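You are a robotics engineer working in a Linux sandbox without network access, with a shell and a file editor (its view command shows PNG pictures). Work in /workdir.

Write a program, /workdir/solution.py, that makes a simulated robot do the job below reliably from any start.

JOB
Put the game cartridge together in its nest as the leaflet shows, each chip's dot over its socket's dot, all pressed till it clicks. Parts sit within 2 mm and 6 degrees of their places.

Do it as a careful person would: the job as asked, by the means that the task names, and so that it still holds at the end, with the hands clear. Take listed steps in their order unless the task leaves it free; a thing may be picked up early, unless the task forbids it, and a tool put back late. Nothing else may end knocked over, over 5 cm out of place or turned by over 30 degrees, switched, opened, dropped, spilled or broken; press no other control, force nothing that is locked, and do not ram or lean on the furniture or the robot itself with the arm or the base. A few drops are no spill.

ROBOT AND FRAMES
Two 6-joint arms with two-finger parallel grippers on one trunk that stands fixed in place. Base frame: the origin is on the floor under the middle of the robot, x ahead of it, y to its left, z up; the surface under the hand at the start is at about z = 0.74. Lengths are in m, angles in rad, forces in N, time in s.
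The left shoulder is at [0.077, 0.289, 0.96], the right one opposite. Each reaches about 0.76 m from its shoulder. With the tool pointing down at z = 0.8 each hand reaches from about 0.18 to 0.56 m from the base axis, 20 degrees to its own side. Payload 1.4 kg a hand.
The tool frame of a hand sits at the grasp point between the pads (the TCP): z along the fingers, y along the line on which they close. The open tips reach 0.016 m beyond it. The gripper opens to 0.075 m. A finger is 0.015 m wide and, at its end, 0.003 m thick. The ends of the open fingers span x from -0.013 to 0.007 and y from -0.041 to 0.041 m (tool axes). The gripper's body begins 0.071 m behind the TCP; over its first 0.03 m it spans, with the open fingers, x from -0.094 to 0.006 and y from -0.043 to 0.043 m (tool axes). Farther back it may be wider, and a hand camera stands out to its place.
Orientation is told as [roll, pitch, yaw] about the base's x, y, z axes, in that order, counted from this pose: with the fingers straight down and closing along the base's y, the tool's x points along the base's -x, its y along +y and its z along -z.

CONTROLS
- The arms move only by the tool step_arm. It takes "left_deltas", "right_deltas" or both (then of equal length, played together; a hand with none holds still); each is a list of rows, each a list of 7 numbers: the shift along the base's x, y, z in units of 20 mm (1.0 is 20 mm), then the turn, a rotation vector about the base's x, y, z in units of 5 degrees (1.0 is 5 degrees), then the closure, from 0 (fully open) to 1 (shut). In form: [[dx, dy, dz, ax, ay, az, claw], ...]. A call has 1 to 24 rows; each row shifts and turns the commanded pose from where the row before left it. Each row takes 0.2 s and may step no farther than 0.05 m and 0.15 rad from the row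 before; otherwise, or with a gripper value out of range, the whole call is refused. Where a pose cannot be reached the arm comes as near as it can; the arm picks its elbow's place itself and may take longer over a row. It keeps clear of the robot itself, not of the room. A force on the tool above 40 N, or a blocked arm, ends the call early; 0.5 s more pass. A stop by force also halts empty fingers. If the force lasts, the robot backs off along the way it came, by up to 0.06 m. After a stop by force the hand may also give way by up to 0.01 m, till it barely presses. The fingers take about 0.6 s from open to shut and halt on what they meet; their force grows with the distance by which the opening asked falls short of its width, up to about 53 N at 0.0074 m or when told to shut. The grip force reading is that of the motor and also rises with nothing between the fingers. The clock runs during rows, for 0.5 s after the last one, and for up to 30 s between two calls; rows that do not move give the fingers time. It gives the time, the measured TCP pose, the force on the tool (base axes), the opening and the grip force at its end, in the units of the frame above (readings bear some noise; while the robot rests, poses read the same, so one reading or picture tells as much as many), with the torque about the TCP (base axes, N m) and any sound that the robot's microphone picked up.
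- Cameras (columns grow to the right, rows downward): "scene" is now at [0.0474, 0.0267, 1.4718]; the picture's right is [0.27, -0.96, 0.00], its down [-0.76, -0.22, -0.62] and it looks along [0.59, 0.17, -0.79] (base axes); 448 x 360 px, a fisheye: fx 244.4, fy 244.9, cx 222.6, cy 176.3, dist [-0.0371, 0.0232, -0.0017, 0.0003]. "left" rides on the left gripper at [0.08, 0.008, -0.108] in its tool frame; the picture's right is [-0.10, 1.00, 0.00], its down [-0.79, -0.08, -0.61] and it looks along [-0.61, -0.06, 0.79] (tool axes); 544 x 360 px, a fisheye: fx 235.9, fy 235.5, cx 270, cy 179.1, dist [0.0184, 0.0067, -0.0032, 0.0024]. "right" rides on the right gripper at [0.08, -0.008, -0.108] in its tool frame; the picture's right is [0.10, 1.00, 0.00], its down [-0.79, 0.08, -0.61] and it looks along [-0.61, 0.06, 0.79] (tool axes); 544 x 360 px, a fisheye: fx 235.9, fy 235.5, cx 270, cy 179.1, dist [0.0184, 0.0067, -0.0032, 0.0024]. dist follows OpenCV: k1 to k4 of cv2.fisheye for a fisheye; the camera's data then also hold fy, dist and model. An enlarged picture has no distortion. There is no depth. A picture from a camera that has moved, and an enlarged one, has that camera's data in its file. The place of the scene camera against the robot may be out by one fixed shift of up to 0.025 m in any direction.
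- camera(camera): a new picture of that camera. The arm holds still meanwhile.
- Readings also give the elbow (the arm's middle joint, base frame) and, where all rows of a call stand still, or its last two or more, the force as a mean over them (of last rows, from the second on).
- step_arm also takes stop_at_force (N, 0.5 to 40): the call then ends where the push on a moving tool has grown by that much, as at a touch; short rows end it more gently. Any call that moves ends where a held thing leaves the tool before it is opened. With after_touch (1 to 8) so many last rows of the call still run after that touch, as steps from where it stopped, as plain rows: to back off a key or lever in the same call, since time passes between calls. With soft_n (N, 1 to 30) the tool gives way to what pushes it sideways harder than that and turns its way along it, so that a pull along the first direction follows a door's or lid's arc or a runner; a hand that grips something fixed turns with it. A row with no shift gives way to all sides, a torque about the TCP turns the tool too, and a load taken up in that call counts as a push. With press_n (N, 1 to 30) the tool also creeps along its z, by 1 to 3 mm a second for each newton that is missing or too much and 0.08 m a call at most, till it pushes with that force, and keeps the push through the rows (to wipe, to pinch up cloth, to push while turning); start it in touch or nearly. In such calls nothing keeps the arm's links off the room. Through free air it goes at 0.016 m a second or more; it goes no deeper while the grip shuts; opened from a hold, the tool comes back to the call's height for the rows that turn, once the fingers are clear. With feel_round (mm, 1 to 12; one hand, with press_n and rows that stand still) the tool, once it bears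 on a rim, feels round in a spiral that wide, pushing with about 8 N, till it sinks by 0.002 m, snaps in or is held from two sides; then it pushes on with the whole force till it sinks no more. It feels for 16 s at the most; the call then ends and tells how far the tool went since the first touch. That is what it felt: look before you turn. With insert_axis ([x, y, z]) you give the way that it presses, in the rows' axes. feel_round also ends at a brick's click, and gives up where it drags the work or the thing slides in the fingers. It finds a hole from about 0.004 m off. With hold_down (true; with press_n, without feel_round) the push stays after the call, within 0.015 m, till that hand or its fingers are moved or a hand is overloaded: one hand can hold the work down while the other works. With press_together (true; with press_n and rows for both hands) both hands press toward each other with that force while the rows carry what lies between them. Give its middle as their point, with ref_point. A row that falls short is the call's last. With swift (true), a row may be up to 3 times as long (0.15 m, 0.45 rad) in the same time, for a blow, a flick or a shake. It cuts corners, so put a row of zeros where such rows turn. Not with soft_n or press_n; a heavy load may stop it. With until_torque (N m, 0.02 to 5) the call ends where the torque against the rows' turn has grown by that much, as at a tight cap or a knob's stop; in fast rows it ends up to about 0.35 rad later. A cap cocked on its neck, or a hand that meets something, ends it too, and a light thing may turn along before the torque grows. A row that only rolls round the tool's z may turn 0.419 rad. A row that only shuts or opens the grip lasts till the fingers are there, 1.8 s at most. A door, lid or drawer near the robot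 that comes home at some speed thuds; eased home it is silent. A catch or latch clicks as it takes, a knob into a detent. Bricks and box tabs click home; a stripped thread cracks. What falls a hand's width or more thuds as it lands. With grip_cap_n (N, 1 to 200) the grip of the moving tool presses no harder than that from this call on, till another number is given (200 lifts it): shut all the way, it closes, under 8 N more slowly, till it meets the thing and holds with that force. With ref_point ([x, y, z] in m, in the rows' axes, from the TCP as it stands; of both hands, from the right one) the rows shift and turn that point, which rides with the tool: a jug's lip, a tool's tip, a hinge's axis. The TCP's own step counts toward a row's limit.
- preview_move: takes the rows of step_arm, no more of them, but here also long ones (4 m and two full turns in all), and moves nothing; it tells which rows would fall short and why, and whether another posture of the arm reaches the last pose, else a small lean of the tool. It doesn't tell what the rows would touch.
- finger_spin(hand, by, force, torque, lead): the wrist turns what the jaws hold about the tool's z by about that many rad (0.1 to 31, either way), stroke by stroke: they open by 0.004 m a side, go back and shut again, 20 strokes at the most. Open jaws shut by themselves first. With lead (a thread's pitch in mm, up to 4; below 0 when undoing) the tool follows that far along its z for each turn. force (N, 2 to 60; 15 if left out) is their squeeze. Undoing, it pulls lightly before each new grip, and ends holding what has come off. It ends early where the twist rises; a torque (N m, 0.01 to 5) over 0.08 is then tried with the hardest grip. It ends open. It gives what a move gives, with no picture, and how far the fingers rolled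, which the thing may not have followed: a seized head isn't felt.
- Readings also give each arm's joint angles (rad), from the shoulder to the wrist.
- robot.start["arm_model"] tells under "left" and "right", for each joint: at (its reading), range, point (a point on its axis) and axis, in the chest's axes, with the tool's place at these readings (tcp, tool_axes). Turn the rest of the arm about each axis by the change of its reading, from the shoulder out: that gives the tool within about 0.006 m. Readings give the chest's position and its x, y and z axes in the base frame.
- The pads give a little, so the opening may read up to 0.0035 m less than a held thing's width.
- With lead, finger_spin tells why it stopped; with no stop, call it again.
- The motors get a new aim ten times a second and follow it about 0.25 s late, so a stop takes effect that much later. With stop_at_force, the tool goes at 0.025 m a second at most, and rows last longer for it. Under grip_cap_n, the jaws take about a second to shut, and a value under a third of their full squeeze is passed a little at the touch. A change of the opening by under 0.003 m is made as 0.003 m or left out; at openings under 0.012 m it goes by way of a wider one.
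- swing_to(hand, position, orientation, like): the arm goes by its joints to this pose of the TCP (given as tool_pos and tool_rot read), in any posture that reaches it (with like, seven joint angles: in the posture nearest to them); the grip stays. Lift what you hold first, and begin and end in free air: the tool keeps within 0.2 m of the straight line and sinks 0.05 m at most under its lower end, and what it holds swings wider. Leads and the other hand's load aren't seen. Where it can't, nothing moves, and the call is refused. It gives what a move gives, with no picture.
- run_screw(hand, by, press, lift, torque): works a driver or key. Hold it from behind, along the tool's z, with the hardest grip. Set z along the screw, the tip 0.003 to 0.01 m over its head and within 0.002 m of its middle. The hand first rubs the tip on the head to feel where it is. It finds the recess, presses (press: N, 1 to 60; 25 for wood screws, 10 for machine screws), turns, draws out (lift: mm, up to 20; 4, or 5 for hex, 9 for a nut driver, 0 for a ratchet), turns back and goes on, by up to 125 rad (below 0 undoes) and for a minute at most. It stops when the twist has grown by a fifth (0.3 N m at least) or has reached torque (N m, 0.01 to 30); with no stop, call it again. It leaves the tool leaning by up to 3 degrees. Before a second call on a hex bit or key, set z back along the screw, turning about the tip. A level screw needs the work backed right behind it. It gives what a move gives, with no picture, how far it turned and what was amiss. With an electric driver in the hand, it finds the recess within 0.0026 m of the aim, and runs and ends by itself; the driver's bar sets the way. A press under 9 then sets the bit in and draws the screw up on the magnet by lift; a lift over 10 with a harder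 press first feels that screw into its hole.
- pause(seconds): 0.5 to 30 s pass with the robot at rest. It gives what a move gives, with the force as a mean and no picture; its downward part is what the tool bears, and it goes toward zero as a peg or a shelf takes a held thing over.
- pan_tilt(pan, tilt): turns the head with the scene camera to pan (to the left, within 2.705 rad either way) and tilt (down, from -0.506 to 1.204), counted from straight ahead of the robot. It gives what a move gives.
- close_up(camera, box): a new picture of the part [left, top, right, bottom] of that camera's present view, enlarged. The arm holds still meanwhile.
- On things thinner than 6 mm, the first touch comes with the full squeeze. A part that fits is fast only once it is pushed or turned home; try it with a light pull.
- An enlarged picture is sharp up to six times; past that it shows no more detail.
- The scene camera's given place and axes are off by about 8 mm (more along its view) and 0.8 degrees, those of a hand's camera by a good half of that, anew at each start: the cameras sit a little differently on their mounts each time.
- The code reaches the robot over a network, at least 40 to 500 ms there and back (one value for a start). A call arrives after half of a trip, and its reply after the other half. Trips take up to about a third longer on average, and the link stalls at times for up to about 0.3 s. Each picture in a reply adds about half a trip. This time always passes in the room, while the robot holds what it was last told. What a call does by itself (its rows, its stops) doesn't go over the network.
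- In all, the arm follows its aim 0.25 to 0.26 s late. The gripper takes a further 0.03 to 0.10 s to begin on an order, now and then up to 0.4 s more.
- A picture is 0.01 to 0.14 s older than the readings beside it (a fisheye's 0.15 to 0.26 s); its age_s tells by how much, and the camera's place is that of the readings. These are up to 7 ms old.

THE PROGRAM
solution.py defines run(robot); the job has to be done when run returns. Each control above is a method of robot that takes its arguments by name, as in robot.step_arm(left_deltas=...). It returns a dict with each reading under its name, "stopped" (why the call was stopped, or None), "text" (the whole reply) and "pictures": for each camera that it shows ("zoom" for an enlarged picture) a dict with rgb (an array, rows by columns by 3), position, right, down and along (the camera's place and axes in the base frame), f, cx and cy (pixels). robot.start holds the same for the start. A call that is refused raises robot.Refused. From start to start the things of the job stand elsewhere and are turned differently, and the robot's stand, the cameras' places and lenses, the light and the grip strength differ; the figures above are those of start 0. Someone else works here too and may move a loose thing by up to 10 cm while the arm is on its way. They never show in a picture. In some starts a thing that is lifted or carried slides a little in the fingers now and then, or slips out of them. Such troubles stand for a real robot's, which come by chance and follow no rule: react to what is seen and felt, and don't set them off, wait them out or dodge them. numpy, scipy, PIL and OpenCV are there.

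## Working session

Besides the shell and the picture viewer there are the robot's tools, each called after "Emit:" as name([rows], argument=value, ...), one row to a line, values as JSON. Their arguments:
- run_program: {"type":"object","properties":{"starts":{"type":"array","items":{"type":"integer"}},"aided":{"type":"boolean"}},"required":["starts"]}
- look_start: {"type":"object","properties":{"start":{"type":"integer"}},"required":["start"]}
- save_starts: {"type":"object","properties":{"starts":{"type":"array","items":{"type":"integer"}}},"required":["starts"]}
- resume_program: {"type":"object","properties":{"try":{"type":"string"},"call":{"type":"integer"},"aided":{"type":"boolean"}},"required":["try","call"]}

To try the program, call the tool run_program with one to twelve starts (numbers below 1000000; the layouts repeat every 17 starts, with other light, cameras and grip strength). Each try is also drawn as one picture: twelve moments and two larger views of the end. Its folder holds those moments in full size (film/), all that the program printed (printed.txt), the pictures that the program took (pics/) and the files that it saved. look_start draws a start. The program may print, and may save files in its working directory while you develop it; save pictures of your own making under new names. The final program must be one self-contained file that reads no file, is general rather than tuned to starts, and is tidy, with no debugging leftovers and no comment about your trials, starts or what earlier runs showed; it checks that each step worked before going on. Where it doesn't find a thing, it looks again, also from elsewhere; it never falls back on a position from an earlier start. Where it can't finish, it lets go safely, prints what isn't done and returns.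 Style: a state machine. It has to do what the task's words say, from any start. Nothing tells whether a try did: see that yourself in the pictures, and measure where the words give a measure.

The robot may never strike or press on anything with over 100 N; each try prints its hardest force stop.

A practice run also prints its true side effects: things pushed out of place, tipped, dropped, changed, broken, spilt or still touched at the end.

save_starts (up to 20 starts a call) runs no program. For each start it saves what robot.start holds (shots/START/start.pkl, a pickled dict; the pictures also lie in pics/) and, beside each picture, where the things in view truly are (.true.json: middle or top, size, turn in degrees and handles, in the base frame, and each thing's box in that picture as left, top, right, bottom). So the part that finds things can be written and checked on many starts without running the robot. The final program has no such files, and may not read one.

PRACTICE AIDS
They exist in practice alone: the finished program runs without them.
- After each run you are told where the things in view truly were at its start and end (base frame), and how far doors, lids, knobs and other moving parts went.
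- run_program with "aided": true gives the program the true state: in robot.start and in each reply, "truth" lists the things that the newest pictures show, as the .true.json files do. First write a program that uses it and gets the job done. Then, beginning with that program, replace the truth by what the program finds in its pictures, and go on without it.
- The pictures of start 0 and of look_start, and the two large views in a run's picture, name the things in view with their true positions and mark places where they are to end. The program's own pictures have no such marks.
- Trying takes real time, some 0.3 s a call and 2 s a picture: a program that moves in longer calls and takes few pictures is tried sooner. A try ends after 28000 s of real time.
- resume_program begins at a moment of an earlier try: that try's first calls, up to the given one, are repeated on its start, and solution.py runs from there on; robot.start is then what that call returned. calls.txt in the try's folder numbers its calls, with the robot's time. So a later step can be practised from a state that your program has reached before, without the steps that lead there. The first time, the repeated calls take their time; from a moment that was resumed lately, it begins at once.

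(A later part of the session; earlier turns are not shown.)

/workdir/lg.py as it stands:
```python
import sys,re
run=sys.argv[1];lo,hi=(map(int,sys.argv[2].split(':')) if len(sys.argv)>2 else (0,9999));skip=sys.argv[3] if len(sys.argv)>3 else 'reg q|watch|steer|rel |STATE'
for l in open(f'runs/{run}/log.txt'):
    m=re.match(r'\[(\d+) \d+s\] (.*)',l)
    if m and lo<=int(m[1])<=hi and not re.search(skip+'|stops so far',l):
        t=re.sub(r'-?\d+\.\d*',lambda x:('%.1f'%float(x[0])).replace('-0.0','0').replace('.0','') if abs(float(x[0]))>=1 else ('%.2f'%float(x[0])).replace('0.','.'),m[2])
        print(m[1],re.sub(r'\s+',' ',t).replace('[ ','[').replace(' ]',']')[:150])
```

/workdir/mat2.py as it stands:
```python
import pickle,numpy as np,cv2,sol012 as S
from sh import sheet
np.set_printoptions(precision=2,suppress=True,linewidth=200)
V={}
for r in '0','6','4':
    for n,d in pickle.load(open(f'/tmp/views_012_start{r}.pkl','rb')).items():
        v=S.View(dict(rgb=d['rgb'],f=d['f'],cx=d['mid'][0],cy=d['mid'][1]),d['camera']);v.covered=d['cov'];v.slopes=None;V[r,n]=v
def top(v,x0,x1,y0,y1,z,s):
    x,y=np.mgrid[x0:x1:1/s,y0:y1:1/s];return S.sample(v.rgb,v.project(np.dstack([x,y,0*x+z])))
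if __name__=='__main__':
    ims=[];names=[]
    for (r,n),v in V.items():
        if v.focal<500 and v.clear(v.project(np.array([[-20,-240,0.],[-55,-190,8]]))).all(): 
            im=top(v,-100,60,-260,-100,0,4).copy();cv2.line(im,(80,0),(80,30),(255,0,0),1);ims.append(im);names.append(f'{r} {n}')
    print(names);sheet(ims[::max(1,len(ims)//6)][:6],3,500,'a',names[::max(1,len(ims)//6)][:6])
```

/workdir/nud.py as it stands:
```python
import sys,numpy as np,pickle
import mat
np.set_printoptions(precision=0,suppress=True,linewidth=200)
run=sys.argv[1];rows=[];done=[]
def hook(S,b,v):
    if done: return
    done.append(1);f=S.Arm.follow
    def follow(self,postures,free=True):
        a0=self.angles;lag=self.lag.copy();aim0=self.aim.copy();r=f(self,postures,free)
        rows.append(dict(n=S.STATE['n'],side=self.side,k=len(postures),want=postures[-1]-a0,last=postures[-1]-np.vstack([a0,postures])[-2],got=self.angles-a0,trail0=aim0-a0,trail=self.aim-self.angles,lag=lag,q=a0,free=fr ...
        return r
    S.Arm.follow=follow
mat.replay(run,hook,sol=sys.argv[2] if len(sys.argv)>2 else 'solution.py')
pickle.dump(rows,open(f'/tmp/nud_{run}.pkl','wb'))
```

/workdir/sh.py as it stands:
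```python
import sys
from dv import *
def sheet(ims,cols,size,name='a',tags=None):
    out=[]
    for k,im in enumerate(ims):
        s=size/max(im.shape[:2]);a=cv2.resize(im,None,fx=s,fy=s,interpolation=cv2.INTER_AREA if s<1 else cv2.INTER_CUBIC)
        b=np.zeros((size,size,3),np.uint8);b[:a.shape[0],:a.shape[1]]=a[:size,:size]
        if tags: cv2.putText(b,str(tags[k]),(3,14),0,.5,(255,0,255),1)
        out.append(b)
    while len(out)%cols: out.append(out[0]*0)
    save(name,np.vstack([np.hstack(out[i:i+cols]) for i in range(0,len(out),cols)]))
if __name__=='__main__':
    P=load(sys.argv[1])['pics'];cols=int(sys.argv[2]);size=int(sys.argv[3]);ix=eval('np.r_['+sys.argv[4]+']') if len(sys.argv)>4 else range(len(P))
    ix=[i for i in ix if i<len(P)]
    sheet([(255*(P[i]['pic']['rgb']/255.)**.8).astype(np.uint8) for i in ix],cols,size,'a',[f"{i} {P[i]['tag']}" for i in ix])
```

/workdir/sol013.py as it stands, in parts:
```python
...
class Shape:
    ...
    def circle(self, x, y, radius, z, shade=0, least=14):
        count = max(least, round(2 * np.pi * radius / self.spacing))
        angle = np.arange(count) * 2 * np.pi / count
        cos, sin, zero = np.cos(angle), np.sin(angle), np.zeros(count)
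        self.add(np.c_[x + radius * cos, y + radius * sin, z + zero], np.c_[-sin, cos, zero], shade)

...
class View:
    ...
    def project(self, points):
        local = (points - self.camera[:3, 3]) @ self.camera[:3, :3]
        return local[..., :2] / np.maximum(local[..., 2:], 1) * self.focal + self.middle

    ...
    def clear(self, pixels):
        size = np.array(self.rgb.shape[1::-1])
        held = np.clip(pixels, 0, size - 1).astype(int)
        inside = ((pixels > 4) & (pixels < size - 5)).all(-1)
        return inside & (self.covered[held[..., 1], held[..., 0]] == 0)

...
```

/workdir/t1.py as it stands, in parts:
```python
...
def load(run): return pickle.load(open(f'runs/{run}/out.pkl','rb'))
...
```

```bash
cd /workdir && cat > st.py <<'E'
import sys,re
# steering efficiency per run: list of (call, error) sequences
for run in sys.argv[1:]:
    seq=[];out=[];last=None
    for l in open(f'runs/{run}/log.txt'):
        m=re.match(r'\[(\d+) \d+s\] (\w+)(.*)',l)
        if not m: continue
        if m[2]=='steer': seq.append(float(l.split()[-1]))
        elif m[2] in('closed','landed','bore','TROUBLE') : out.append(m[2][0]+str(len(seq)));seq=[]
    print(run,' '.join(out))
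E
python3 st.py 012_start{0,4,6} 013_start{1,2,3,5,7,8,9}; python3 lg.py 013_start9 100:200 'reg q|STATE|watch' | cut -c1-70 | head -50
```

```text
012_start0 c4 T0 c2 l9 c5 l2 b2 c6 l11 b1 c5 l1 b1 c7 l4 T11 T11 l11 b1 c8 l9 b1 c3 l7 b2
012_start4 c6 c2 l11 c9 l2 b1 c3 l11 l6 b2 c3 l4 b3 c3 l6 b2 c5 l10 b2 c4 l11 b2
012_start6 c3 l4 c4 l3 b3 c4 c11 l11 b2 c6 l9 b1 c5 l5 b2 c2 l4 l2 b2 c4 l4 l1 l8 b1
013_start1 c5 l2 c8 l4 b1 c6 l7 b2 c3 l3 b2 c4 l1 b1 c9 l4 b1 c2 l3 b1
013_start2 T0 c5 l11 c5 l11 l11 b4 c3 l4 b2 c7 l7 b3 c6 l6 b1 c4 l2 b1 c8 T0 l11 b1
013_start3 c9 l11 c4 l11 b5 c5 l3 b4 c5 l9 b3 c7 l2 b2 c5 l8 T0 T0 T0 T0 c3 T0 T0 T0 T0 T0 T0 T0
013_start5 c8 c9 l7 c11 l2 l11 l9 l2 b2 c5 c10 l3 b1 c4 l2 b3 c4 T0 T0 T0 T0 T0 T0 T0 T0 T0 T0 T0
013_start7 c4 l5 c6 l3 b2 c5 l7 b2 c6 l5 b2 c6 l2 b1 c4 l5 b2 T0 T0 T0 T0 T0 T0 T0 T0 T0 T0 T0
013_start8 c9 l11 l2 c8 l10 l2 l4 l11 b3 c7 l11 b2 c10 l5 l8 l11 l4 T0 c10 l7 b3 c3 l11 b4 c5 l3 l11 l11 l6 T0 c10 T11 l1 l11 b3 c4 T0 l8 l3 b3
013_start9 c7 l11 c6 l9 l4 l5 T11 l11 l11 l11 l6 b1 T0 c4 l11 b2 c10 T0 T0 T0 T0 c5 l11 l3 l11 b2 T10 c4 l2 b1 c4 T0 T0 T0 T0 T0 T0 T0 T0 T0 T0 T0
101 steer [-.92 -1.1 -1.8 -.48 -.22 .14] 2.2
103 steer [-.83 -.75 -1.7 -.26 -.26 -.42] 1.6
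105 steer [-.92 -.49 -1.5 -.13 -.24 -.68] 1.7
107 steer [-.89 -.21 -1.1 -.04 -.27 -.89] 1.9
109 steer [-.93 -.48 -1.1 -.19 -.25 -.54] 1.9
111 steer [-.47 -.64 -.96 -.15 -.44 -1.1] 1.7
113 steer [-.37 -.36 -.91 .00 -.43 -1.5] 1.6
115 steer [-.35 -.39 -.87 -.06 -.45 -1.3] 1.4
117 landed [.73 .72 4.5 .20 .31 1.3] 76.6 3.8
121 steer [1.4 4 2.8 .52 -.13 .22] 8.8
123 steer [-4.2 -3.2 -5.9 -.94 .68 .09] 8.6
125 steer [-2 -1.9 -4.6 -.65 .28 .03] 3.5
127 steer [-.63 -.72 -2.8 -.42 .04 .02] 1.2
129 landed [-.15 .09 2.9 .19 .10 -.06] 12 3.8
133 steer [-1.6 -1.7 -7.2 -.35 .06 -.07] 2.9
135 steer [.84 .76 1.2 .36 -.68 -.07] 1.9
137 steer [.77 .57 1.1 .25 -.67 .19] 1.6
139 steer [.69 .22 1.1 .04 -.63 .61] 1.3
141 steer [.63 .28 1.1 .04 -.64 .57] 1.2
143 landed [-.46 -.27 3.9 .01 .50 -.42] 29 2.8
147 steer [-.16 1.1 -.48 .11 -.19 .02] 3.1
149 steer [-.23 .18 .05 -.43 -.14 1.1] 1.3
151 steer [.90 .40 1.2 -.44 -.44 .94] 1.9
153 steer [3.2 1.3 3.3 -.17 -.92 .42] 6.3
155 steer [3 2 3.2 .15 -.92 -.16] 6.5
157 steer [1.4 2.4 2.1 .33 -.52 -.03] 5.2
159 steer [-2 -1.4 -2.6 -.66 .05 .64] 4.2
161 steer [-1.3 -2 -2.7 -.81 -.17 .28] 4
163 steer [3.6 2.9 3.6 .41 -1 -.38] 8.8
165 steer [-3.8 -3.1 -6.2 -.76 .37 .17] 7.5
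167 steer [.90 1.4 .50 -.07 -.44 .64] 3.8
167 TROUBLE the hand does not line up
167 route right 39.4 .09 25.9 True [13.2 8.1 14.1] .72
174 steer [-3.1 -1.9 -5.7 -.81 .56 .09] 5
176 steer [-2.7 -2.6 -5.4 -.99 .45 -.01] 5.2
178 steer [-1 -.98 -3.5 -.67 .13 .00] 1.5
180 steer [-1.1 -.59 -3.5 -.48 .13 -.32] 1.7
182 steer [-1.1 -.67 -3.5 -.58 .15 -.12] 1.6
184 steer [-1.2 -.63 -3.5 -.59 .10 -.10] 1.8
186 steer [-1.3 -.83 -3.5 -.77 .11 .24] 1.8
188 steer [1.5 -.16 -1.1 -.67 -.54 -.32] 4.3
190 steer [.54 .21 -1.3 -.54 -.30 -.19] 2.5
192 steer [1.8 1.9 1.9 -.52 -.40 .98] 5.2
194 steer [.07 .31 1.4 -.97 -.05 1.1] 1.4
196 landed [.29 .01 2.9 1.1 -.11 -1.1] 15.6 7.4
200 steer [-2.2 .33 -4.7 -.31 .21 -.13] 4.9
```

```bash
cd /workdir && (for r in 013_start8 013_start9; do python3 nud.py $r sol013.py > /dev/null 2>&1 & done; true) ; python3 - <<'E'
import pickle,glob,re
for f in sorted(glob.glob('runs/01[23]_*/rec.pkl')):
    L=pickle.load(open(f,'rb'))['log'];k=0
    for i,(m,kw,r) in enumerate(L):
        if m=='step_arm' and ('out of reach' in r['text'] or r['stopped']):
            k+=1
            if k<3:
                s='left' if 'left_deltas' in kw else 'right'
                print(f[5:15],i+1,s,len(kw[s+'_deltas']),r[s+'_joint angles'],r[s+'_tool_pos'],[l[:420] for l in r['text'].splitlines() if 'out of reach' in l or l.startswith('stopped')])
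E
python3 lg.py 013_start7 328:335 'xxx' | cut -c1-100;  python3 lg.py 013_start9 376:436 'watch|STATE' | cut -c1-100 | head -24
```

```text
012_start0 30 left 4 [0.328, 0.545, 0.0, 1.927, 0.677, 1.607, 1.857] [0.3957, 0.1472, 0.7895] ['stopped in row 4 (left hand): the held thing left the tool; the commanded pose is now the measured one']
013_start7 331 right 5 [1.265, 0.77, 0.0, 1.426, 0.89, 1.546, -1.812] [0.2355, 0.1286, 0.8147] ["right hand out of reach, approached as far as the arm can: row 1 (row 1: the arm would meet the robot's body; short by 0.028 m and 0.052 rad)"]
013_start7 332 right 12 [1.265, 0.764, 0.0, 1.435, 0.878, 1.546, -1.812] [0.2357, 0.1293, 0.8152] ["right hand out of reach, approached as far as the arm can: row 1 (row 1: the arm would meet the robot's body; short by 0.005 m and 0.122 rad)"]
013_start9 279 right 3 [0.578, 1.168, 0.0, 0.853, 1.005, 1.29, 1.887] [0.4728, 0.0715, 0.7922] ['stopped in row 3 (right hand): the arm was blocked (hand on something outside); the commanded pose is now the measured one']
328  reg q .88 129 [-.78 .40 -1.4 .08 .13 .18] sd [1.7 1.7 1.5]
328 tilted .27 .31 14.4 [-95.4 3.9 1.5]
328 seek 12 .27 [-94.9 9.6 .00 90.8 .01]
328 seek 55 .99 [-118.6 61.2 -.01 91.1 .03]
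328 STATE plan front shell
328 route right 58 -178.9 -.00 True [.00 .00 13.8] 90
328 STATE pick front shell
330  reg q .85 1207 [.55 -3 -1.9 -.67 .55 -.34] sd [3.9 4.2 4.2]
331 TROUBLE the arm did not get there
331 STATE locate front shell
332 TROUBLE the arm did not get there
332 STATE locate front shell
333 TROUBLE the arm did not get there
333 STATE locate front shell
334 TROUBLE the arm did not get there
334 STATE locate front shell
376  reg q .93 257 [-1.2 -.08 -.71 -.04 .25 .10] sd [1 1 1]
378  reg q .91 291 [-.04 1.3 -.20 .11 -.08 .11] sd [1 .90 1]
382  reg q .91 686 [-.79 -2.3 -.81 -.44 .10 .04] sd [4 3.3 3.5]
383  reg q 1 217 [.04 .42 .28 .03 .04 -.18] sd [1 .90 .90]
384  reg q .92 691 [.24 -.18 -.22 -.02 -.05 -.04] sd [1 .90 .90]
386  reg q .91 660 [.98 .21 1.4 .10 -.17 .01] sd [1 .90 .90]
388  reg q .90 563 [-.54 .48 .41 .13 .09 .04] sd [1 .90 .90]
391  reg q .88 572 [-.73 1.9 .87 .13 -.17 .37] sd [1 .90 .90]
391 set [.92 1.2 6.1 .45 .12 .05]
391 TROUBLE something lies where it was to be put down
391 route right 29.2 -59.8 .58 False [-90 -125 10.2] -59.8
394  reg q 1 209 [.46 -1.2 -1.4 -.10 .15 -.24] sd [1 .90 .90]
395  reg q .92 670 [.25 -.28 -.30 -.05 -.05 -.00] sd [1 .90 .90]
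397  reg q .92 622 [.37 -1.3 .22 -.16 .03 -.20] sd [1 .90 .90]
399  reg q .90 547 [-.27 .84 .51 .16 .02 .12] sd [1 .90 .90]
402  reg q .87 561 [-.27 -.15 .29 .05 .01 .04] sd [1 .90 .90]
402 set [.50 .34 6.1 .24 -.01 -.03]
402 TROUBLE something lies where it was to be put down
402 route right 29.2 -59.9 .56 False [-90 -125 10.2] -59.8
405  reg q 1 219 [-.25 .27 -1 -.04 .13 -.03] sd [1 .90 .90]
406  reg q .92 728 [.30 -.18 -.26 -.05 -.07 .01] sd [1 .90 .90]
408  reg q .93 577 [.86 -.13 1.1 .03 -.16 -.05] sd [1 .90 .90]
410  reg q .92 540 [-.52 -.27 -.00 -.06 .07 .09] sd [1 .90 .90]
413  reg q .86 561 [-.27 1.6 .64 .23 -.08 .12] sd [1 .90 .90]
```

```bash
cd /workdir && cat > hold.py <<'E'
from mat2 import *
c=np.array([13,-28,14.3]);ims=[];names=[]
ks=[k for k,v in V.items() if 76<k[1]<240 and v.focal>500 and np.linalg.norm(v.camera[:3,3]-c)<230 and v.clear(v.project(c+np.array([[-13,0,0],[13,0,0],[0,13,0],[0,-13,0.]]))).all()]
seen=[]
for k in ks:
    d=V[k].camera[:3,3]-c;d=d[:2]/d[2]
    if all(np.linalg.norm(d-e)>.25 for e in seen):
        seen.append(d);im=top(V[k],c[0]-17,c[0]+17,c[1]-17,c[1]+17,c[2],12).astype(float)
        im=(255*np.clip(im/110,0,1)**.8).astype(np.uint8).copy()
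        for r in 9.8,11.6: cv2.circle(im,(204,204),int(r*12),(255,0,0),1)
        ims.append(im);names.append(f'{k} {d.round(2)}')
print(names);sheet(ims[:6],3,408,'a',names[:6])
E
python3 hold.py
```

```text
["('0', 99) [-0.45  0.17]", "('0', 150) [-0.08 -0.09]", "('0', 228) [-0.14  0.65]", "('6', 78) [ 0.02 -0.53]", "('6', 86) [ 0.38 -0.13]", "('4', 130) [-0.76  0.19]"]
```

View /workdir/v/a.png

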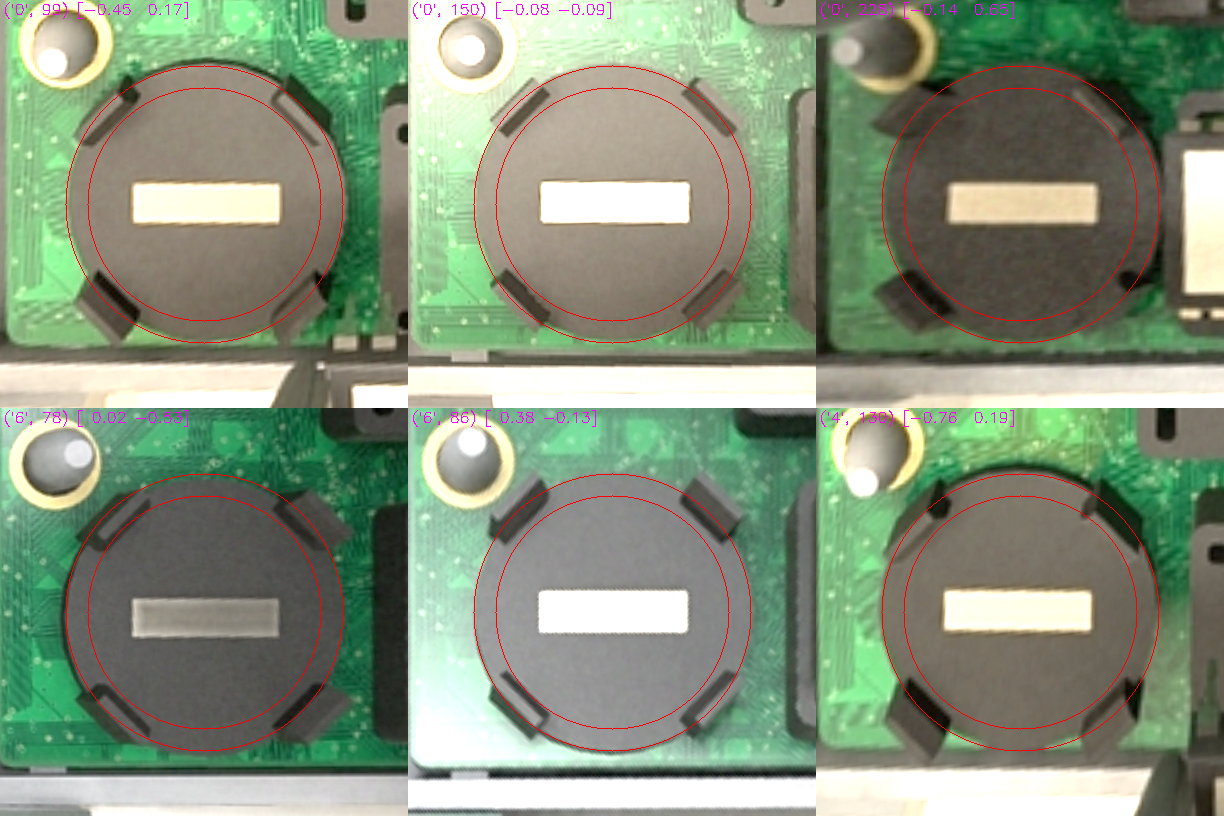

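```bash
cd /workdir && wc -l src/*.py && cat src/a_geometry.py src/b_shapes.py
```

```text
   83 src/a_geometry.py
  213 src/b_shapes.py
  171 src/c_vision.py
  273 src/d_arm.py
  309 src/e_bench.py
  175 src/f_plan.py
  243 src/g_skills.py
  201 src/h_job.py
 1668 total
"""Puts the game cartridge together in its nest.

Lengths are in mm and angles in rad unless a name says otherwise. Poses are 4 x 4
matrices in the tray's frame: its origin is on the mat under the middle of the nest,
x points to the leaflet and z up. A hand's pose is that of the middle of its fingertips.
"""
import itertools

import cv2
import numpy as np

# ---------------------------------------------------------------- rigid geometry

DEG = np.pi / 180
DOWN = np.diag([-1.0, 1.0, -1.0])


def rotation(vector):
    return cv2.Rodrigues(np.array(vector, float))[0]


def rotation_vector(matrix):
    axis = np.array([matrix[2, 1] - matrix[1, 2], matrix[0, 2] - matrix[2, 0],
                     matrix[1, 0] - matrix[0, 1]]) / 2
    sine, cosine = np.linalg.norm(axis), (np.trace(matrix) - 1) / 2
    if cosine < -0.99:
        return cv2.Rodrigues(np.ascontiguousarray(matrix))[0].ravel()
    return axis if sine < 1e-9 else axis * np.arctan2(sine, cosine) / sine


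def pose(point=(0, 0, 0), axes=np.eye(3)):
    result = np.eye(4)
    result[:3, :3], result[:3, 3] = axes, point
    return result


def level(x, y, z, yaw_deg=0.0):
    return pose((x, y, z), rotation((0, 0, yaw_deg * DEG)))


def hand_pose(point, yaw_deg, pitch_deg):
    """Fingers down; a positive pitch leans their tips away from the hand's camera."""
    return level(*point, yaw_deg) @ pose(axes=rotation((0, -pitch_deg * DEG, 0)) @ DOWN)


def inverse(frame):
    return pose(-frame[:3, :3].T @ frame[:3, 3], frame[:3, :3].T)


def carry(frame, points):
    return np.asarray(points) @ frame[:3, :3].T + frame[:3, 3]


def raised(frame, height):
    return pose((0, 0, height)) @ frame


def twist(step, centre):
    """The motion that shifts by step[:3] and turns by step[3:] about the centre."""
    axes = rotation(step[3:])
    return pose(centre - axes @ centre + step[:3], axes)


def gap(goal, frame):
    """The shift and turn that take a frame to its goal."""
    return np.r_[goal[:3, 3] - frame[:3, 3], rotation_vector(goal[:3, :3] @ frame[:3, :3].T)]


def yaw_of(frame):
    return np.arctan2(-frame[0, 1], frame[1, 1]) / DEG


def tilt_of(frame):
    return np.arccos(np.clip(frame[2, 2], -1, 1)) / DEG


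def spread(shift, turn_deg, axes=np.eye(3)):
    """The covariance of a pose, from its standard deviations along the given axes."""
    both = np.kron(np.eye(2), axes)
    deviations = np.r_[np.ones(3) * shift, np.ones(3) * turn_deg * DEG]
    return both @ np.diag(deviations ** 2) @ both.T


# ---------------------------------------------------------------- what the things look like

class Shape:
    """Points on a thing's visible edges, and boxes that fill its body.

    An edge's shade is 1 where its left side (the inside of an outline) is the brighter
    one, -1 where it is the darker one and 0 where the light decides.
    """

    def __init__(self, spacing=1.5):
        self.spacing = spacing
        self.points, self.tangents = np.zeros((0, 3)), np.zeros((0, 3))
        self.shades, self.boxes = np.zeros(0), np.zeros((0, 2, 3))

    def add(self, points, tangents, shade):
        self.points = np.vstack([self.points, points])
        self.tangents = np.vstack([self.tangents, np.broadcast_to(tangents, points.shape)])
        self.shades = np.r_[self.shades, np.broadcast_to(shade, len(points))]

    def line(self, start, end, shade=0, margin=0.7):
        span = np.subtract(end, start, dtype=float)
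        length = np.linalg.norm(span)
        count = max(1, round((length - 2 * margin) / self.spacing))
        along = margin + (length - 2 * margin) * (np.arange(count) + 0.5) / count
        self.add(start + np.outer(along, span / length), span / length, shade)

    def path(self, corners, z, shade=0, margin=0.7):
        for start, end in zip(corners, corners[1:]):
            self.line((*start, z), (*end, z), shade, margin)

    def rectangle(self, x, y, width, length, z, shade=0, margin=0.7):
        signs = (1, -1), (1, 1), (-1, 1), (-1, -1), (1, -1)
        self.path([(x + a * width / 2, y + b * length / 2) for a, b in signs], z, shade, margin)

    def circle(self, x, y, radius, z, shade=0, least=14):
        count = max(least, round(2 * np.pi * radius / self.spacing))
        angle = np.arange(count) * 2 * np.pi / count
        cos, sin, zero = np.cos(angle), np.sin(angle), np.zeros(count)
        self.add(np.c_[x + radius * cos, y + radius * sin, z + zero], np.c_[-sin, cos, zero], shade)

    def box(self, x, y, width, length, bottom, top):
        corners = [(x - width / 2, y - length / 2, bottom), (x + width / 2, y + length / 2, top)]
        self.boxes = np.concatenate([self.boxes, [corners]])

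    def include(self, other, frame=np.eye(4), chosen=slice(None)):
        self.add(carry(frame, other.points[chosen]), other.tangents[chosen] @ frame[:3, :3].T,
                 other.shades[chosen])
        return self


PEGS = (18, 34), (0, -40)


def nest_shape():
    """The nest with the back shell in it."""
    shape = Shape(2.0)
    shape.rectangle(0, 0, 85.7, 127.65, 5.75, 1, 5)
    shape.box(0, 0, 85, 127, 0, 5.75)
    shape.path([(-29, 50), (-29, -50), (29, -50), (29, 50)], 13.8)
    shape.path([(-26.5, 50), (-26.5, -47.5), (26.5, -47.5), (26.5, 50)], 13.8, -1)
    shape.line((26, 50, 8.1), (-26, 50, 8.1), -1)
    shape.box(0, -48.75, 58, 2.5, 5.75, 13.8)
    for y, left, right in (34, -26, 13), (-3, -26, 26), (-40, -26, -5), (-40, 5, 26):
        shape.line((left, y - 1.57, 11.5), (right, y - 1.57, 11.5), 1)
        shape.line((right, y + 1.57, 11.5), (left, y + 1.57, 11.5), 1)
    for x, y in PEGS:
        shape.circle(x, y, 4.56, 11.5, 1)
        shape.box(x, y, 3.5, 3.5, 11.5, 16.5)
    for a in -1, 1:
        shape.box(a * 27.75, 0, 2.5, 100, 5.75, 13.8)
        for b in -1, 1:
            top = [(31.5, 52.5), (31.5, 37.9), (36.07, 37.9), (36.07, 57.1), (16.9, 57.1),
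                   (16.9, 52.5), (31.5, 52.5)]
            shape.path([(a * x, b * y) for x, y in top], 18.05, margin=0.5)
            shape.path([(a * 29.06, b * 37.9), (a * 29.06, b * 50.2), (a * 16.9, b * 50.2)], 15.8)
            shape.box(a * 33.78, b * 47.5, 4.57, 19.2, 5.75, 18.05)
            shape.box(a * 26.48, b * 54.8, 19.17, 4.6, 5.75, 18.05)
    return shape


PADS = (50, -125, 10.2), (-20, -125, 10.2), (-90, -125, 10.2)
BOARD_FOAM, CELL_POST, SHIELD_BLOCK = (35, 140, 12), (15, -190, 9), (-55, -190, 8)
MAT_HEIGHT, TABLE = 748.0, -8.0
MAT_LOW, MAT_HIGH = np.array([-185, -240]), np.array([115, 240])
LEAFLET_FOOT, LEAFLET_LEAN = 120, 0.5


def tray_shape():
    """All that is fixed on the tray: the nest, the parts' holders and the job ticket."""
    shape = nest_shape()
    for x, y, top in PADS:
        shape.rectangle(x, y, 29.86, 51.93, 10, 0, 2)
        shape.rectangle(x, y, 29.86, 51.93, 0.2, -1, 2)
        shape.box(x, y, 29.7, 51.8, 0, top)
    for (x, y, top), size in (BOARD_FOAM, (30, 70)), (CELL_POST, (9, 9)), (SHIELD_BLOCK, (12, 26)):
        shape.box(x, y, *size, 0, top)
    shape.box(110, 190, 12, 80, 0, 46)
    return shape


def mat_shape(eye):
    """The mat's free edges. From outside, the tray's dark side shows beyond them."""
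    shape = Shape(4.0)
    (near, right), (far, left) = MAT_LOW + 0.8, MAT_HIGH - 0.8
    for start, end, outside in (((far, left), (near, left), eye[1] > left), ((near, left), (near, right), eye[0] < near),
                                ((near, right), (far, right), eye[1] < right)):
        shape.path([start, end], 0, int(outside), 10)
    return shape


def board_shape():
    shape = Shape(2.0)
    shape.rectangle(0, 0, 50.6, 89.7, 1.6, 0, 2.5)
    shape.box(0, 0, 50.6, 89.7, 0, 1.6)
    shape.line((-23.5, 38.57, 1.6), (23.5, 38.57, 1.6), 1)
    for x, y in PEGS:
        shape.circle(x, y, 3.81, 1.6)
        shape.circle(x, y, 2.76, 1.6, -1)
    for x, y, width, length in (13.5, 8, 20.09, 42.68), (-13.5, 13, 20.09, 32.54), (-13, -11.5, 22.36, 12.45):
        shape.rectangle(x, y, width, length, 6.07, 0, 2)
        shape.box(x, y, width, length, 1.6, 6.07)
    for side in -1, 1:
        shape.rectangle(13.5 + side * 7.62, 8, 1.64, 39.78, 6.07, -1, 0.6)
        shape.rectangle(-13.5 + side * 7.62, 13, 1.64, 29.6, 6.07, -1, 0.6)
        shape.rectangle(-13, -11.5 + side * 3.81, 19.46, 1.64, 6.07, -1, 0.6)
    for x, y in (13.5, 26.73), (-13.5, 26.65), (-21.56, -11.5):
        shape.circle(x, y, 1.88, 6.14, 1)
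    shape.circle(13, -28, 11.62, 2.77)
    shape.rectangle(13, -28, 3.19, 12.18, 2.82, 1, 0.5)
    for a, b in itertools.product((-1, 1), repeat=2):
        shape.box(13 + a * 8, -28 + b * 8, 3, 3, 1.6, 6)
    shape.rectangle(-14, -30.5, 15.08, 17.07, 3.76, 0, 1.2)
    shape.box(-14, -30.5, 15.08, 17.07, 1.6, 3.76)
    shape.rectangle(-14, -30.5, 9.09, 9.09, 5.05, -1)
    shape.box(-14, -30.5, 9.09, 9.09, 1.6, 5.05)
    return shape


CHIP_HEIGHT = 7.3


def chip_shape(width, length, pins, pin_reach, dot, label_length=None):
    """A chip standing on its pins, with its dot toward +y."""
    shape = Shape(1.2)
    shape.rectangle(0, 0, width, length, CHIP_HEIGHT)
    shape.box(0, 0, width, length, 3.5, CHIP_HEIGHT)
    shape.circle(0, dot, 1.88, CHIP_HEIGHT, 1, least=48)
    if label_length:
        shape.rectangle(0, -2.5, 11.13, label_length, CHIP_HEIGHT, 1)
    shoulder = CHIP_HEIGHT - 1.8
    for side, y in itertools.product((-1, 1), (np.arange(pins) - (pins - 1) / 2) * 2.54):
        shape.add(np.array([[side * pin_reach, y, shoulder]]), (0, side, 0), 1)
        for end in -1, 1:
            shape.add(np.array([[side * (pin_reach - 0.4), y + end * 0.775, shoulder]]), (-end, 0, 0), 1)
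    return shape


def cell_shape():
    shape = Shape(0.8)
    shape.circle(0, 0, 9.7, 3.1)
    shape.box(0, 0, 18, 8, 0, 3.1)
    shape.box(0, 0, 8, 18, 0, 3.1)
    shape.box(0, 0, 13.6, 13.6, 0, 3.1)
    return shape


def shield_shape():
    shape = Shape(0.8)
    shape.rectangle(0, 0, 18.1, 20.05, 5.1, 0, 1.2)
    shape.box(0, 0, 18.1, 20.05, 0, 5.1)
    return shape


def front_shape():
    shape = Shape(2.0)
    shape.rectangle(0, 0, 58, 100, 12, 0, 2)
    shape.box(0, 0, 58, 100, 0, 12)
    shape.rectangle(0, 7.9, 46.08, 66.2, 12)
    shape.circle(14.55, -13.35, 4.05, 12, 1)
    shape.path([(0, -25.2), (-5.5, -13.3), (9.3, 1.25), (-7.3, 17.2), (3.8, 27.8), (-9.1, 41)], 12, 1)
    return shape


FINGER_FRONT, FINGER_BACK, PAD_REACH = 6.4, -7.4, 1.3


def finger_section(height):
    """A finger's back edge, inner face and outer face at this height above its tip."""
    return -6.44 - 0.842 * height, 0.03 * height - 0.16, max(2.8 + 0.173 * height, 0.412 * height - 3.62)


def finger_corners(side, opening, heights):
    corners = []
    for height in heights:
        back, inner, outer = finger_section(height)
        corners += [(x, side * (opening / 2 + y), -height)
                    for x, y in ((FINGER_FRONT, inner), (FINGER_FRONT, outer), (back, inner), (back, inner + 2.8))]
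    return np.array(corners)


def fingers_shape(opening):
    """The outline of both fingers as their own camera sees it."""
    shape = Shape(0.7)
    for side in -1, 1:
        for low, high in (2, 26), (31, 50):
            shape.line(*finger_corners(side, opening, (low, high))[[1, 5]], side, 0)
        shape.line(*finger_corners(side, opening, (2, 35))[[2, 6]], -side, 0)
        inner, end = side * (opening / 2 - 0.16), side * (opening / 2 + 1.9)
        shape.line((4.4, inner, -0.1), (-2.1, inner, -0.1), -side, 0)
        shape.add(np.array([(6.2, end + y, -0.1) for y in np.linspace(-0.3, 0.3, 6)]), (0, 1, 0), 1)
    return shape
```

```bash
cd /workdir && cat src/d_arm.py
```

```text
# ---------------------------------------------------------------- the arms

JOINTS = [0, 1, 3, 4, 5, 6]
TCP_TO_TIPS = pose((0, 0, 16))
FULL_OPENING = 75.0
ROW_SHIFT, ROW_TURN, ROWS_PER_CALL = 45.0, 0.14, 24


class Chain:
    """An arm's kinematics in the robot's base frame, for many postures at once."""

    def __init__(self, start, side):
        model, chest = start["arm_model"][side], np.array(start["chest position"])
        self.zero = np.array(model["at"])[JOINTS]
        self.pivots = 1000 * (np.array(model["point"])[JOINTS] + chest)
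        axes = np.array(model["axis"])[JOINTS]
        self.axes = axes / np.linalg.norm(axes, axis=1)[:, None]
        left, _, right = np.linalg.svd(np.array(model["tool_axes"]).T)
        self.tips = pose(1000 * (np.array(model["tcp"]) + chest), left @ right) @ TCP_TO_TIPS
        self.low, self.high = np.array(model["range"])[JOINTS].T + [[0.03], [-0.03]]
        self.low[2] = 0.36  # keeps the elbow bent

    def forward(self, angles):
        """The fingertips' poses and their Jacobians."""
        angles = np.asarray(angles)
        frame = np.broadcast_to(np.eye(4), angles.shape[:-1] + (4, 4))
        axes, pivots = [], []
        for k, (axis, pivot) in enumerate(zip(self.axes, self.pivots)):
            axes.append(frame[..., :3, :3] @ axis)
            pivots.append(frame[..., :3, :3] @ pivot + frame[..., :3, 3])
            spin = np.zeros((4, 4))
            spin[:3, :3], spin[:3, 3] = np.cross(np.eye(3), axis), np.cross(pivot, axis)
            angle = (angles[..., k] - self.zero[k])[..., None, None]
            frame = frame @ (np.eye(4) + np.sin(angle) * spin + (1 - np.cos(angle)) * spin @ spin)
        frame = frame @ self.tips
        axes, pivots = np.stack(axes, -2), np.stack(pivots, -2)
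        columns = np.concatenate([np.cross(axes, frame[..., None, :3, 3] - pivots), axes], -1)
        return frame, np.swapaxes(columns, -1, -2)

    def first_guess(self, goals):
        def bearing(vectors):
            return np.arctan2(vectors[..., 1], vectors[..., 0])

        def wrapped(angle):
            return (angle + np.pi) % (2 * np.pi) - np.pi

        upright = np.array([0, 0.7, 1.4, 0.9, np.pi / 2, 0])
        frame, jacobian = self.forward(upright)
        swing = wrapped(bearing(goals[:, :3, 3] - self.pivots[0]) - bearing(frame[:3, 3] - self.pivots[0]))
        roll = wrapped(bearing(goals[:, :3, 1]) - bearing(frame[:3, 1]) - swing)
        angles = np.tile(upright, (len(goals), 1))
        angles[:, 0], angles[:, 5] = swing * jacobian[5, 0], roll * jacobian[5, 5]
        return angles

    def solve(self, goals, offsets, angles=None):
        """Joint readings for the goals, given the joints' offsets, and whether each is reached."""
        angles = self.first_guess(goals) if angles is None else angles
        scale = np.array([1, 1, 1, 200, 200, 200])
        for _ in range(25):
            frames, jacobians = self.forward(angles + offsets)
            turn = np.cross(frames[:, :3, :3], goals[:, :3, :3], axis=1).sum(2) / 2
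            errors = np.c_[goals[:, :3, 3] - frames[:, :3, 3], turn] * scale
            if np.abs(errors).max() < 0.01:
                break
            transposed = np.swapaxes(jacobians, 1, 2) * scale
            normal = transposed @ np.swapaxes(transposed, 1, 2) + 20 * np.eye(6)
            steps = np.linalg.solve(normal, transposed @ errors[..., None])[..., 0]
            steps /= np.maximum(1, np.abs(steps).max(1, keepdims=True) / 0.4)
            angles = np.clip(angles + steps, self.low, self.high)
        return angles, np.abs(errors).max(1) < 0.5


def by_sense(table, way):
    return np.where(way > 0, table[1], table[0])


class Arm:
    """One arm: where its fingertips truly are, and how to move its soft, sticky joints.

    A Kalman filter holds the errors of the six joint readings and of the base's place
    on the tray (x, y, z, yaw); every picture of known things corrects them.
    """

    # Per joint; where there are two rows, the first is for turning backward.
    USUAL_LAG = np.array([[-7, -26, -11, -14, -11, -11], [7, 17, 9, 7, 11, 10]]) / 1000
    BREAKAWAY = np.array([[0, -15, 0, 0, 0, 0], [0, 5, 0, 0, 0, 0]]) / 1000
    LEAST_STEP = np.array([[4, 25, 7, 7, 4.5, 6], [4, 13, 7, 7, 4.5, 6]]) / 1000
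    STEP_SCATTER = np.array([[1.5, 7, 3.5, 3, 2, 2], [1.5, 3.5, 3.5, 3, 2, 2]]) / 1000
    LAG_SCATTER = np.array([3, 6, 6, 5, 3, 3]) / 1000
    STIFFNESS = np.array([80, 80, 80, 40, 10, 10]) * 1000

    def __init__(self, robot, side):
        self.robot, self.side, self.chain = robot, side, Chain(robot.start, side)
        self.reading = robot.start
        self.aim, self.aim_doubt = self.angles, spread(3, 0.7)
        self.closure = 0.0
        self.lag = self.USUAL_LAG.copy()
        self.base = pose((0, 0, -MAT_HEIGHT))
        self.errors = np.zeros(10)
        self.doubt = np.diag(np.r_[0.015, 0.02, 0.02, 0.04, 0.04, 0.04, 20, 20, 8, 0.02] ** 2)
        self.seen_at = self.angles
        self.camera = None
        self.emptied = False
        self.snaps = self.pops = 0

    @property
    def angles(self):
        return np.array(self.reading[self.side + "_joint angles"])[JOINTS]

    @property
    def opening(self):
        return 1000 * self.reading[self.side + "_gripper_width"]

    def footing(self):
        return pose(self.errors[6:9], rotation((0, 0, self.errors[9]))) @ self.base

    def tips_and_jacobian(self):
        frame, jacobian = self.chain.forward(self.angles + self.errors[:6])
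        footing = self.footing()
        return footing @ frame, np.kron(np.eye(2), footing[:3, :3]) @ jacobian

    @property
    def tips(self):
        return self.tips_and_jacobian()[0]

    def solve(self, goals, angles=None):
        return self.chain.solve(inverse(self.footing()) @ np.array(goals), self.errors[:6], angles)

    # The filter

    def sensitivity(self):
        tips, jacobian = self.tips_and_jacobian()
        swing = np.r_[np.cross((0, 0, 1), tips[:3, 3] - self.errors[6:9]), 0, 0, 1]
        return np.c_[jacobian, np.eye(6)[:, :3], swing]

    def expect(self):
        """The covariance of the fingertips' pose, grown by the way since the last picture."""
        way = np.abs(self.angles - self.seen_at)
        self.seen_at = self.angles
        self.doubt[:6, :6] += np.diag(0.002 ** 2 + (0.008 * way) ** 2 + (0.005 * np.linalg.norm(way)) ** 2)
        sensitivity = self.sensitivity()
        return sensitivity @ self.doubt @ sensitivity.T

    def correct(self, tips, information):
        sensitivity = self.sensitivity()
        shared = self.doubt @ sensitivity.T
        expected = sensitivity @ shared
        for _ in range(3):
            self.errors += shared @ np.linalg.solve(expected, gap(tips, self.tips))
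        self.doubt -= shared @ np.linalg.solve(np.eye(6) + information @ expected, information) @ shared.T
        self.doubt = (self.doubt + self.doubt.T) / 2

    # Motion

    def send(self, rows, **options):
        self.reading = self.robot.step_arm(**{self.side + "_deltas": np.array(rows).tolist()}, **options)
        heard = " ".join(line for line in self.reading["text"].splitlines() if line.startswith("heard"))
        self.snaps += heard.count("snap") + heard.count("click")
        self.pops += heard.count("pop")
        self.emptied |= "left the tool" in (self.reading["stopped"] or "")

    def play(self, aims, rest=1, **options):
        """Leads the joints' aims through the given postures, a row or more for each."""
        rows = []
        for aim in list(aims) + [aims[-1]] * rest:
            for count in itertools.count(1):
                frames = self.chain.forward(np.linspace(self.aim, aim, count + 1))[0] @ inverse(TCP_TO_TIPS)
                steps = np.array([gap(after, before) for before, after in zip(frames, frames[1:])])
                if (np.linalg.norm(steps.reshape(-1, 2, 3), axis=2) < (ROW_SHIFT, ROW_TURN)).all():
                    break
            rows += [np.r_[step[:3] / 20, step[3:] / (5 * DEG), self.closure] for step in steps]
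            self.aim = aim
        for first in range(0, len(rows), ROWS_PER_CALL):
            self.send(rows[first:first + ROWS_PER_CALL], **options)
            if self.reading["stopped"] or "out of reach" in self.reading["text"]:
                self.aim, self.aim_doubt, self.lag = self.angles, spread(8, 1.5), self.USUAL_LAG.copy()
                return False
        return True

    def follow(self, postures, free=True):
        """Takes the joints through the postures, leading each by what friction holds it back."""
        way = np.diff(np.vstack([self.angles, postures]), axis=0)
        turning = np.abs(way) > 1e-4
        lead = np.where(turning, by_sense(self.lag, way), self.lag.mean(0))
        lead[:-1][:1] += by_sense(self.BREAKAWAY, way[0])
        done = self.play(postures + lead)
        if done and free:
            self.learn_lag(self.angles - postures[0] + way[0], way[-1] * turning[-1], way.sum(0))
        return done

    def learn_aim(self, turned, last_way):
        """The motors' true aim is not told. The joints that turned show it by how far they trail."""
        frame, jacobian = self.chain.forward(self.angles)
        effect = np.linalg.pinv(jacobian)
        effect[:, 3:] = effect[:, 3:] @ frame[:3, :3]
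        shared = self.aim_doubt @ effect[turned].T
        gain = shared @ np.linalg.inv(effect[turned] @ shared + np.diag(self.LAG_SCATTER[turned] ** 2))
        surprise = self.aim - self.angles - by_sense(self.lag, last_way)
        self.aim = self.aim - effect @ gain @ surprise[turned]
        self.aim_doubt += spread(0.05, 0.01) - gain @ shared.T

    def learn_lag(self, moved, last_way, whole_way):
        self.learn_aim((np.abs(moved) > 0.006) & (moved * last_way > 0), last_way)
        for joint in np.flatnonzero(last_way):
            sense = int(last_way[joint] > 0)
            if abs(moved[joint]) > 0.003:
                surprise = np.clip((self.aim - self.angles)[joint] - self.lag[sense, joint], -0.015, 0.015)
                self.lag[:, joint] += 0.1 * surprise
                self.lag[sense, joint] += 0.2 * surprise
            elif abs(whole_way[joint]) > 0.99 * self.LEAST_STEP[sense, joint]:
                self.lag[sense, joint] += 0.002 * np.sign(last_way[joint])
        self.lag = np.clip(self.lag, self.USUAL_LAG - 0.018, self.USUAL_LAG + 0.018)

    def way_to(self, goal, end, speed):
        """Postures up to the end: along a straight line, or, for a swing, at its height."""
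        start, origin = self.angles, self.tips
        way = gap(goal, origin)
        count = int(np.ceil(max(1, np.linalg.norm(way[:3]) / (0.2 * speed), 1.25 * np.abs(end - start).max() / ROW_TURN)))
        shares = np.r_[np.arange(1, count), count - 0.25, count][:, None] / count
        postures, line = start + shares * (end - start), origin[:3, 3] + shares * way[:3]
        frames = self.footing() @ self.chain.forward(postures + self.errors[:6])[0]
        frames[:, :3, 3] = line
        straight, reached = self.solve(frames, postures)
        if reached.all() and np.linalg.norm(way[3:]) < 0.3:
            return straight
        lifting = np.array([0, 1, 0, -1, 0, 0])
        for _ in range(3):
            frames, jacobians = self.chain.forward(postures + self.errors[:6])
            short = line[:, 2] - (self.footing() @ frames)[:, 2, 3]
            postures = postures + np.outer(short / (jacobians[:, 2] @ lifting), lifting)
        return np.clip(postures, self.chain.low, self.chain.high)

    def move(self, goal, speed=150, free=True):
        """Tells whether the hand got to the goal. It stays where it is if that is out of reach."""
        (end,), (reached,) = self.solve([goal])
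        return reached and self.follow(self.way_to(goal, end, speed), free=free)

    def nudge(self, wanted, tolerance):
        """One small step by the wanted shift and turn, with the joints that can do it best."""
        weighted, target = tolerance @ self.tips_and_jacobian()[1], tolerance @ wanted
        best_cost, best = np.inf, None
        for chosen in list(itertools.product((False, True), repeat=6))[1:]:
            moving, step = np.array(chosen), np.zeros(6)
            step[moving] = np.linalg.lstsq(weighted[:, moving], target, rcond=None)[0]
            step = np.sign(step) * np.maximum(np.abs(step), by_sense(self.LEAST_STEP, step))
            scatter = weighted * by_sense(self.STEP_SCATTER, step) * moving
            cost = ((weighted @ step - target) ** 2).sum() + (scatter ** 2).sum()
            if cost < best_cost:
                best_cost, best = cost, step
        return self.follow(np.clip(self.angles + best, self.chain.low, self.chain.high)[None])

    def slant(self):
        """How the fingertips shift and turn for each mm that the shoulder alone lifts them."""
        column = self.tips_and_jacobian()[1][:, 1]
        return column / column[2]

    def sink(self, depth):
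        """Down by the shoulder alone, which lets no other joint's friction spoil the way."""
        step = np.eye(6)[1] * -depth / self.tips_and_jacobian()[1][2, 1]
        first = self.angles + np.where(step > 0, self.lag[1], self.lag.mean(0))
        return self.play([first + share * step for share in (0.4, 0.6, 0.8, 1)])

    def push(self, force):
        """Bears straight down, by the joints' stiffness, with about this force (N)."""
        jacobian = self.tips_and_jacobian()[1]
        self.doubt[:6, :6] += np.eye(6) * (0.0001 * force) ** 2
        return self.play([self.angles + self.lag.mean(0) - force * jacobian[2] / self.STIFFNESS], 2)

    def set_opening(self, opening, **options):
        self.closure = float(np.clip(1 - opening / FULL_OPENING, 0, 1))
        self.play([self.aim], **options)
```

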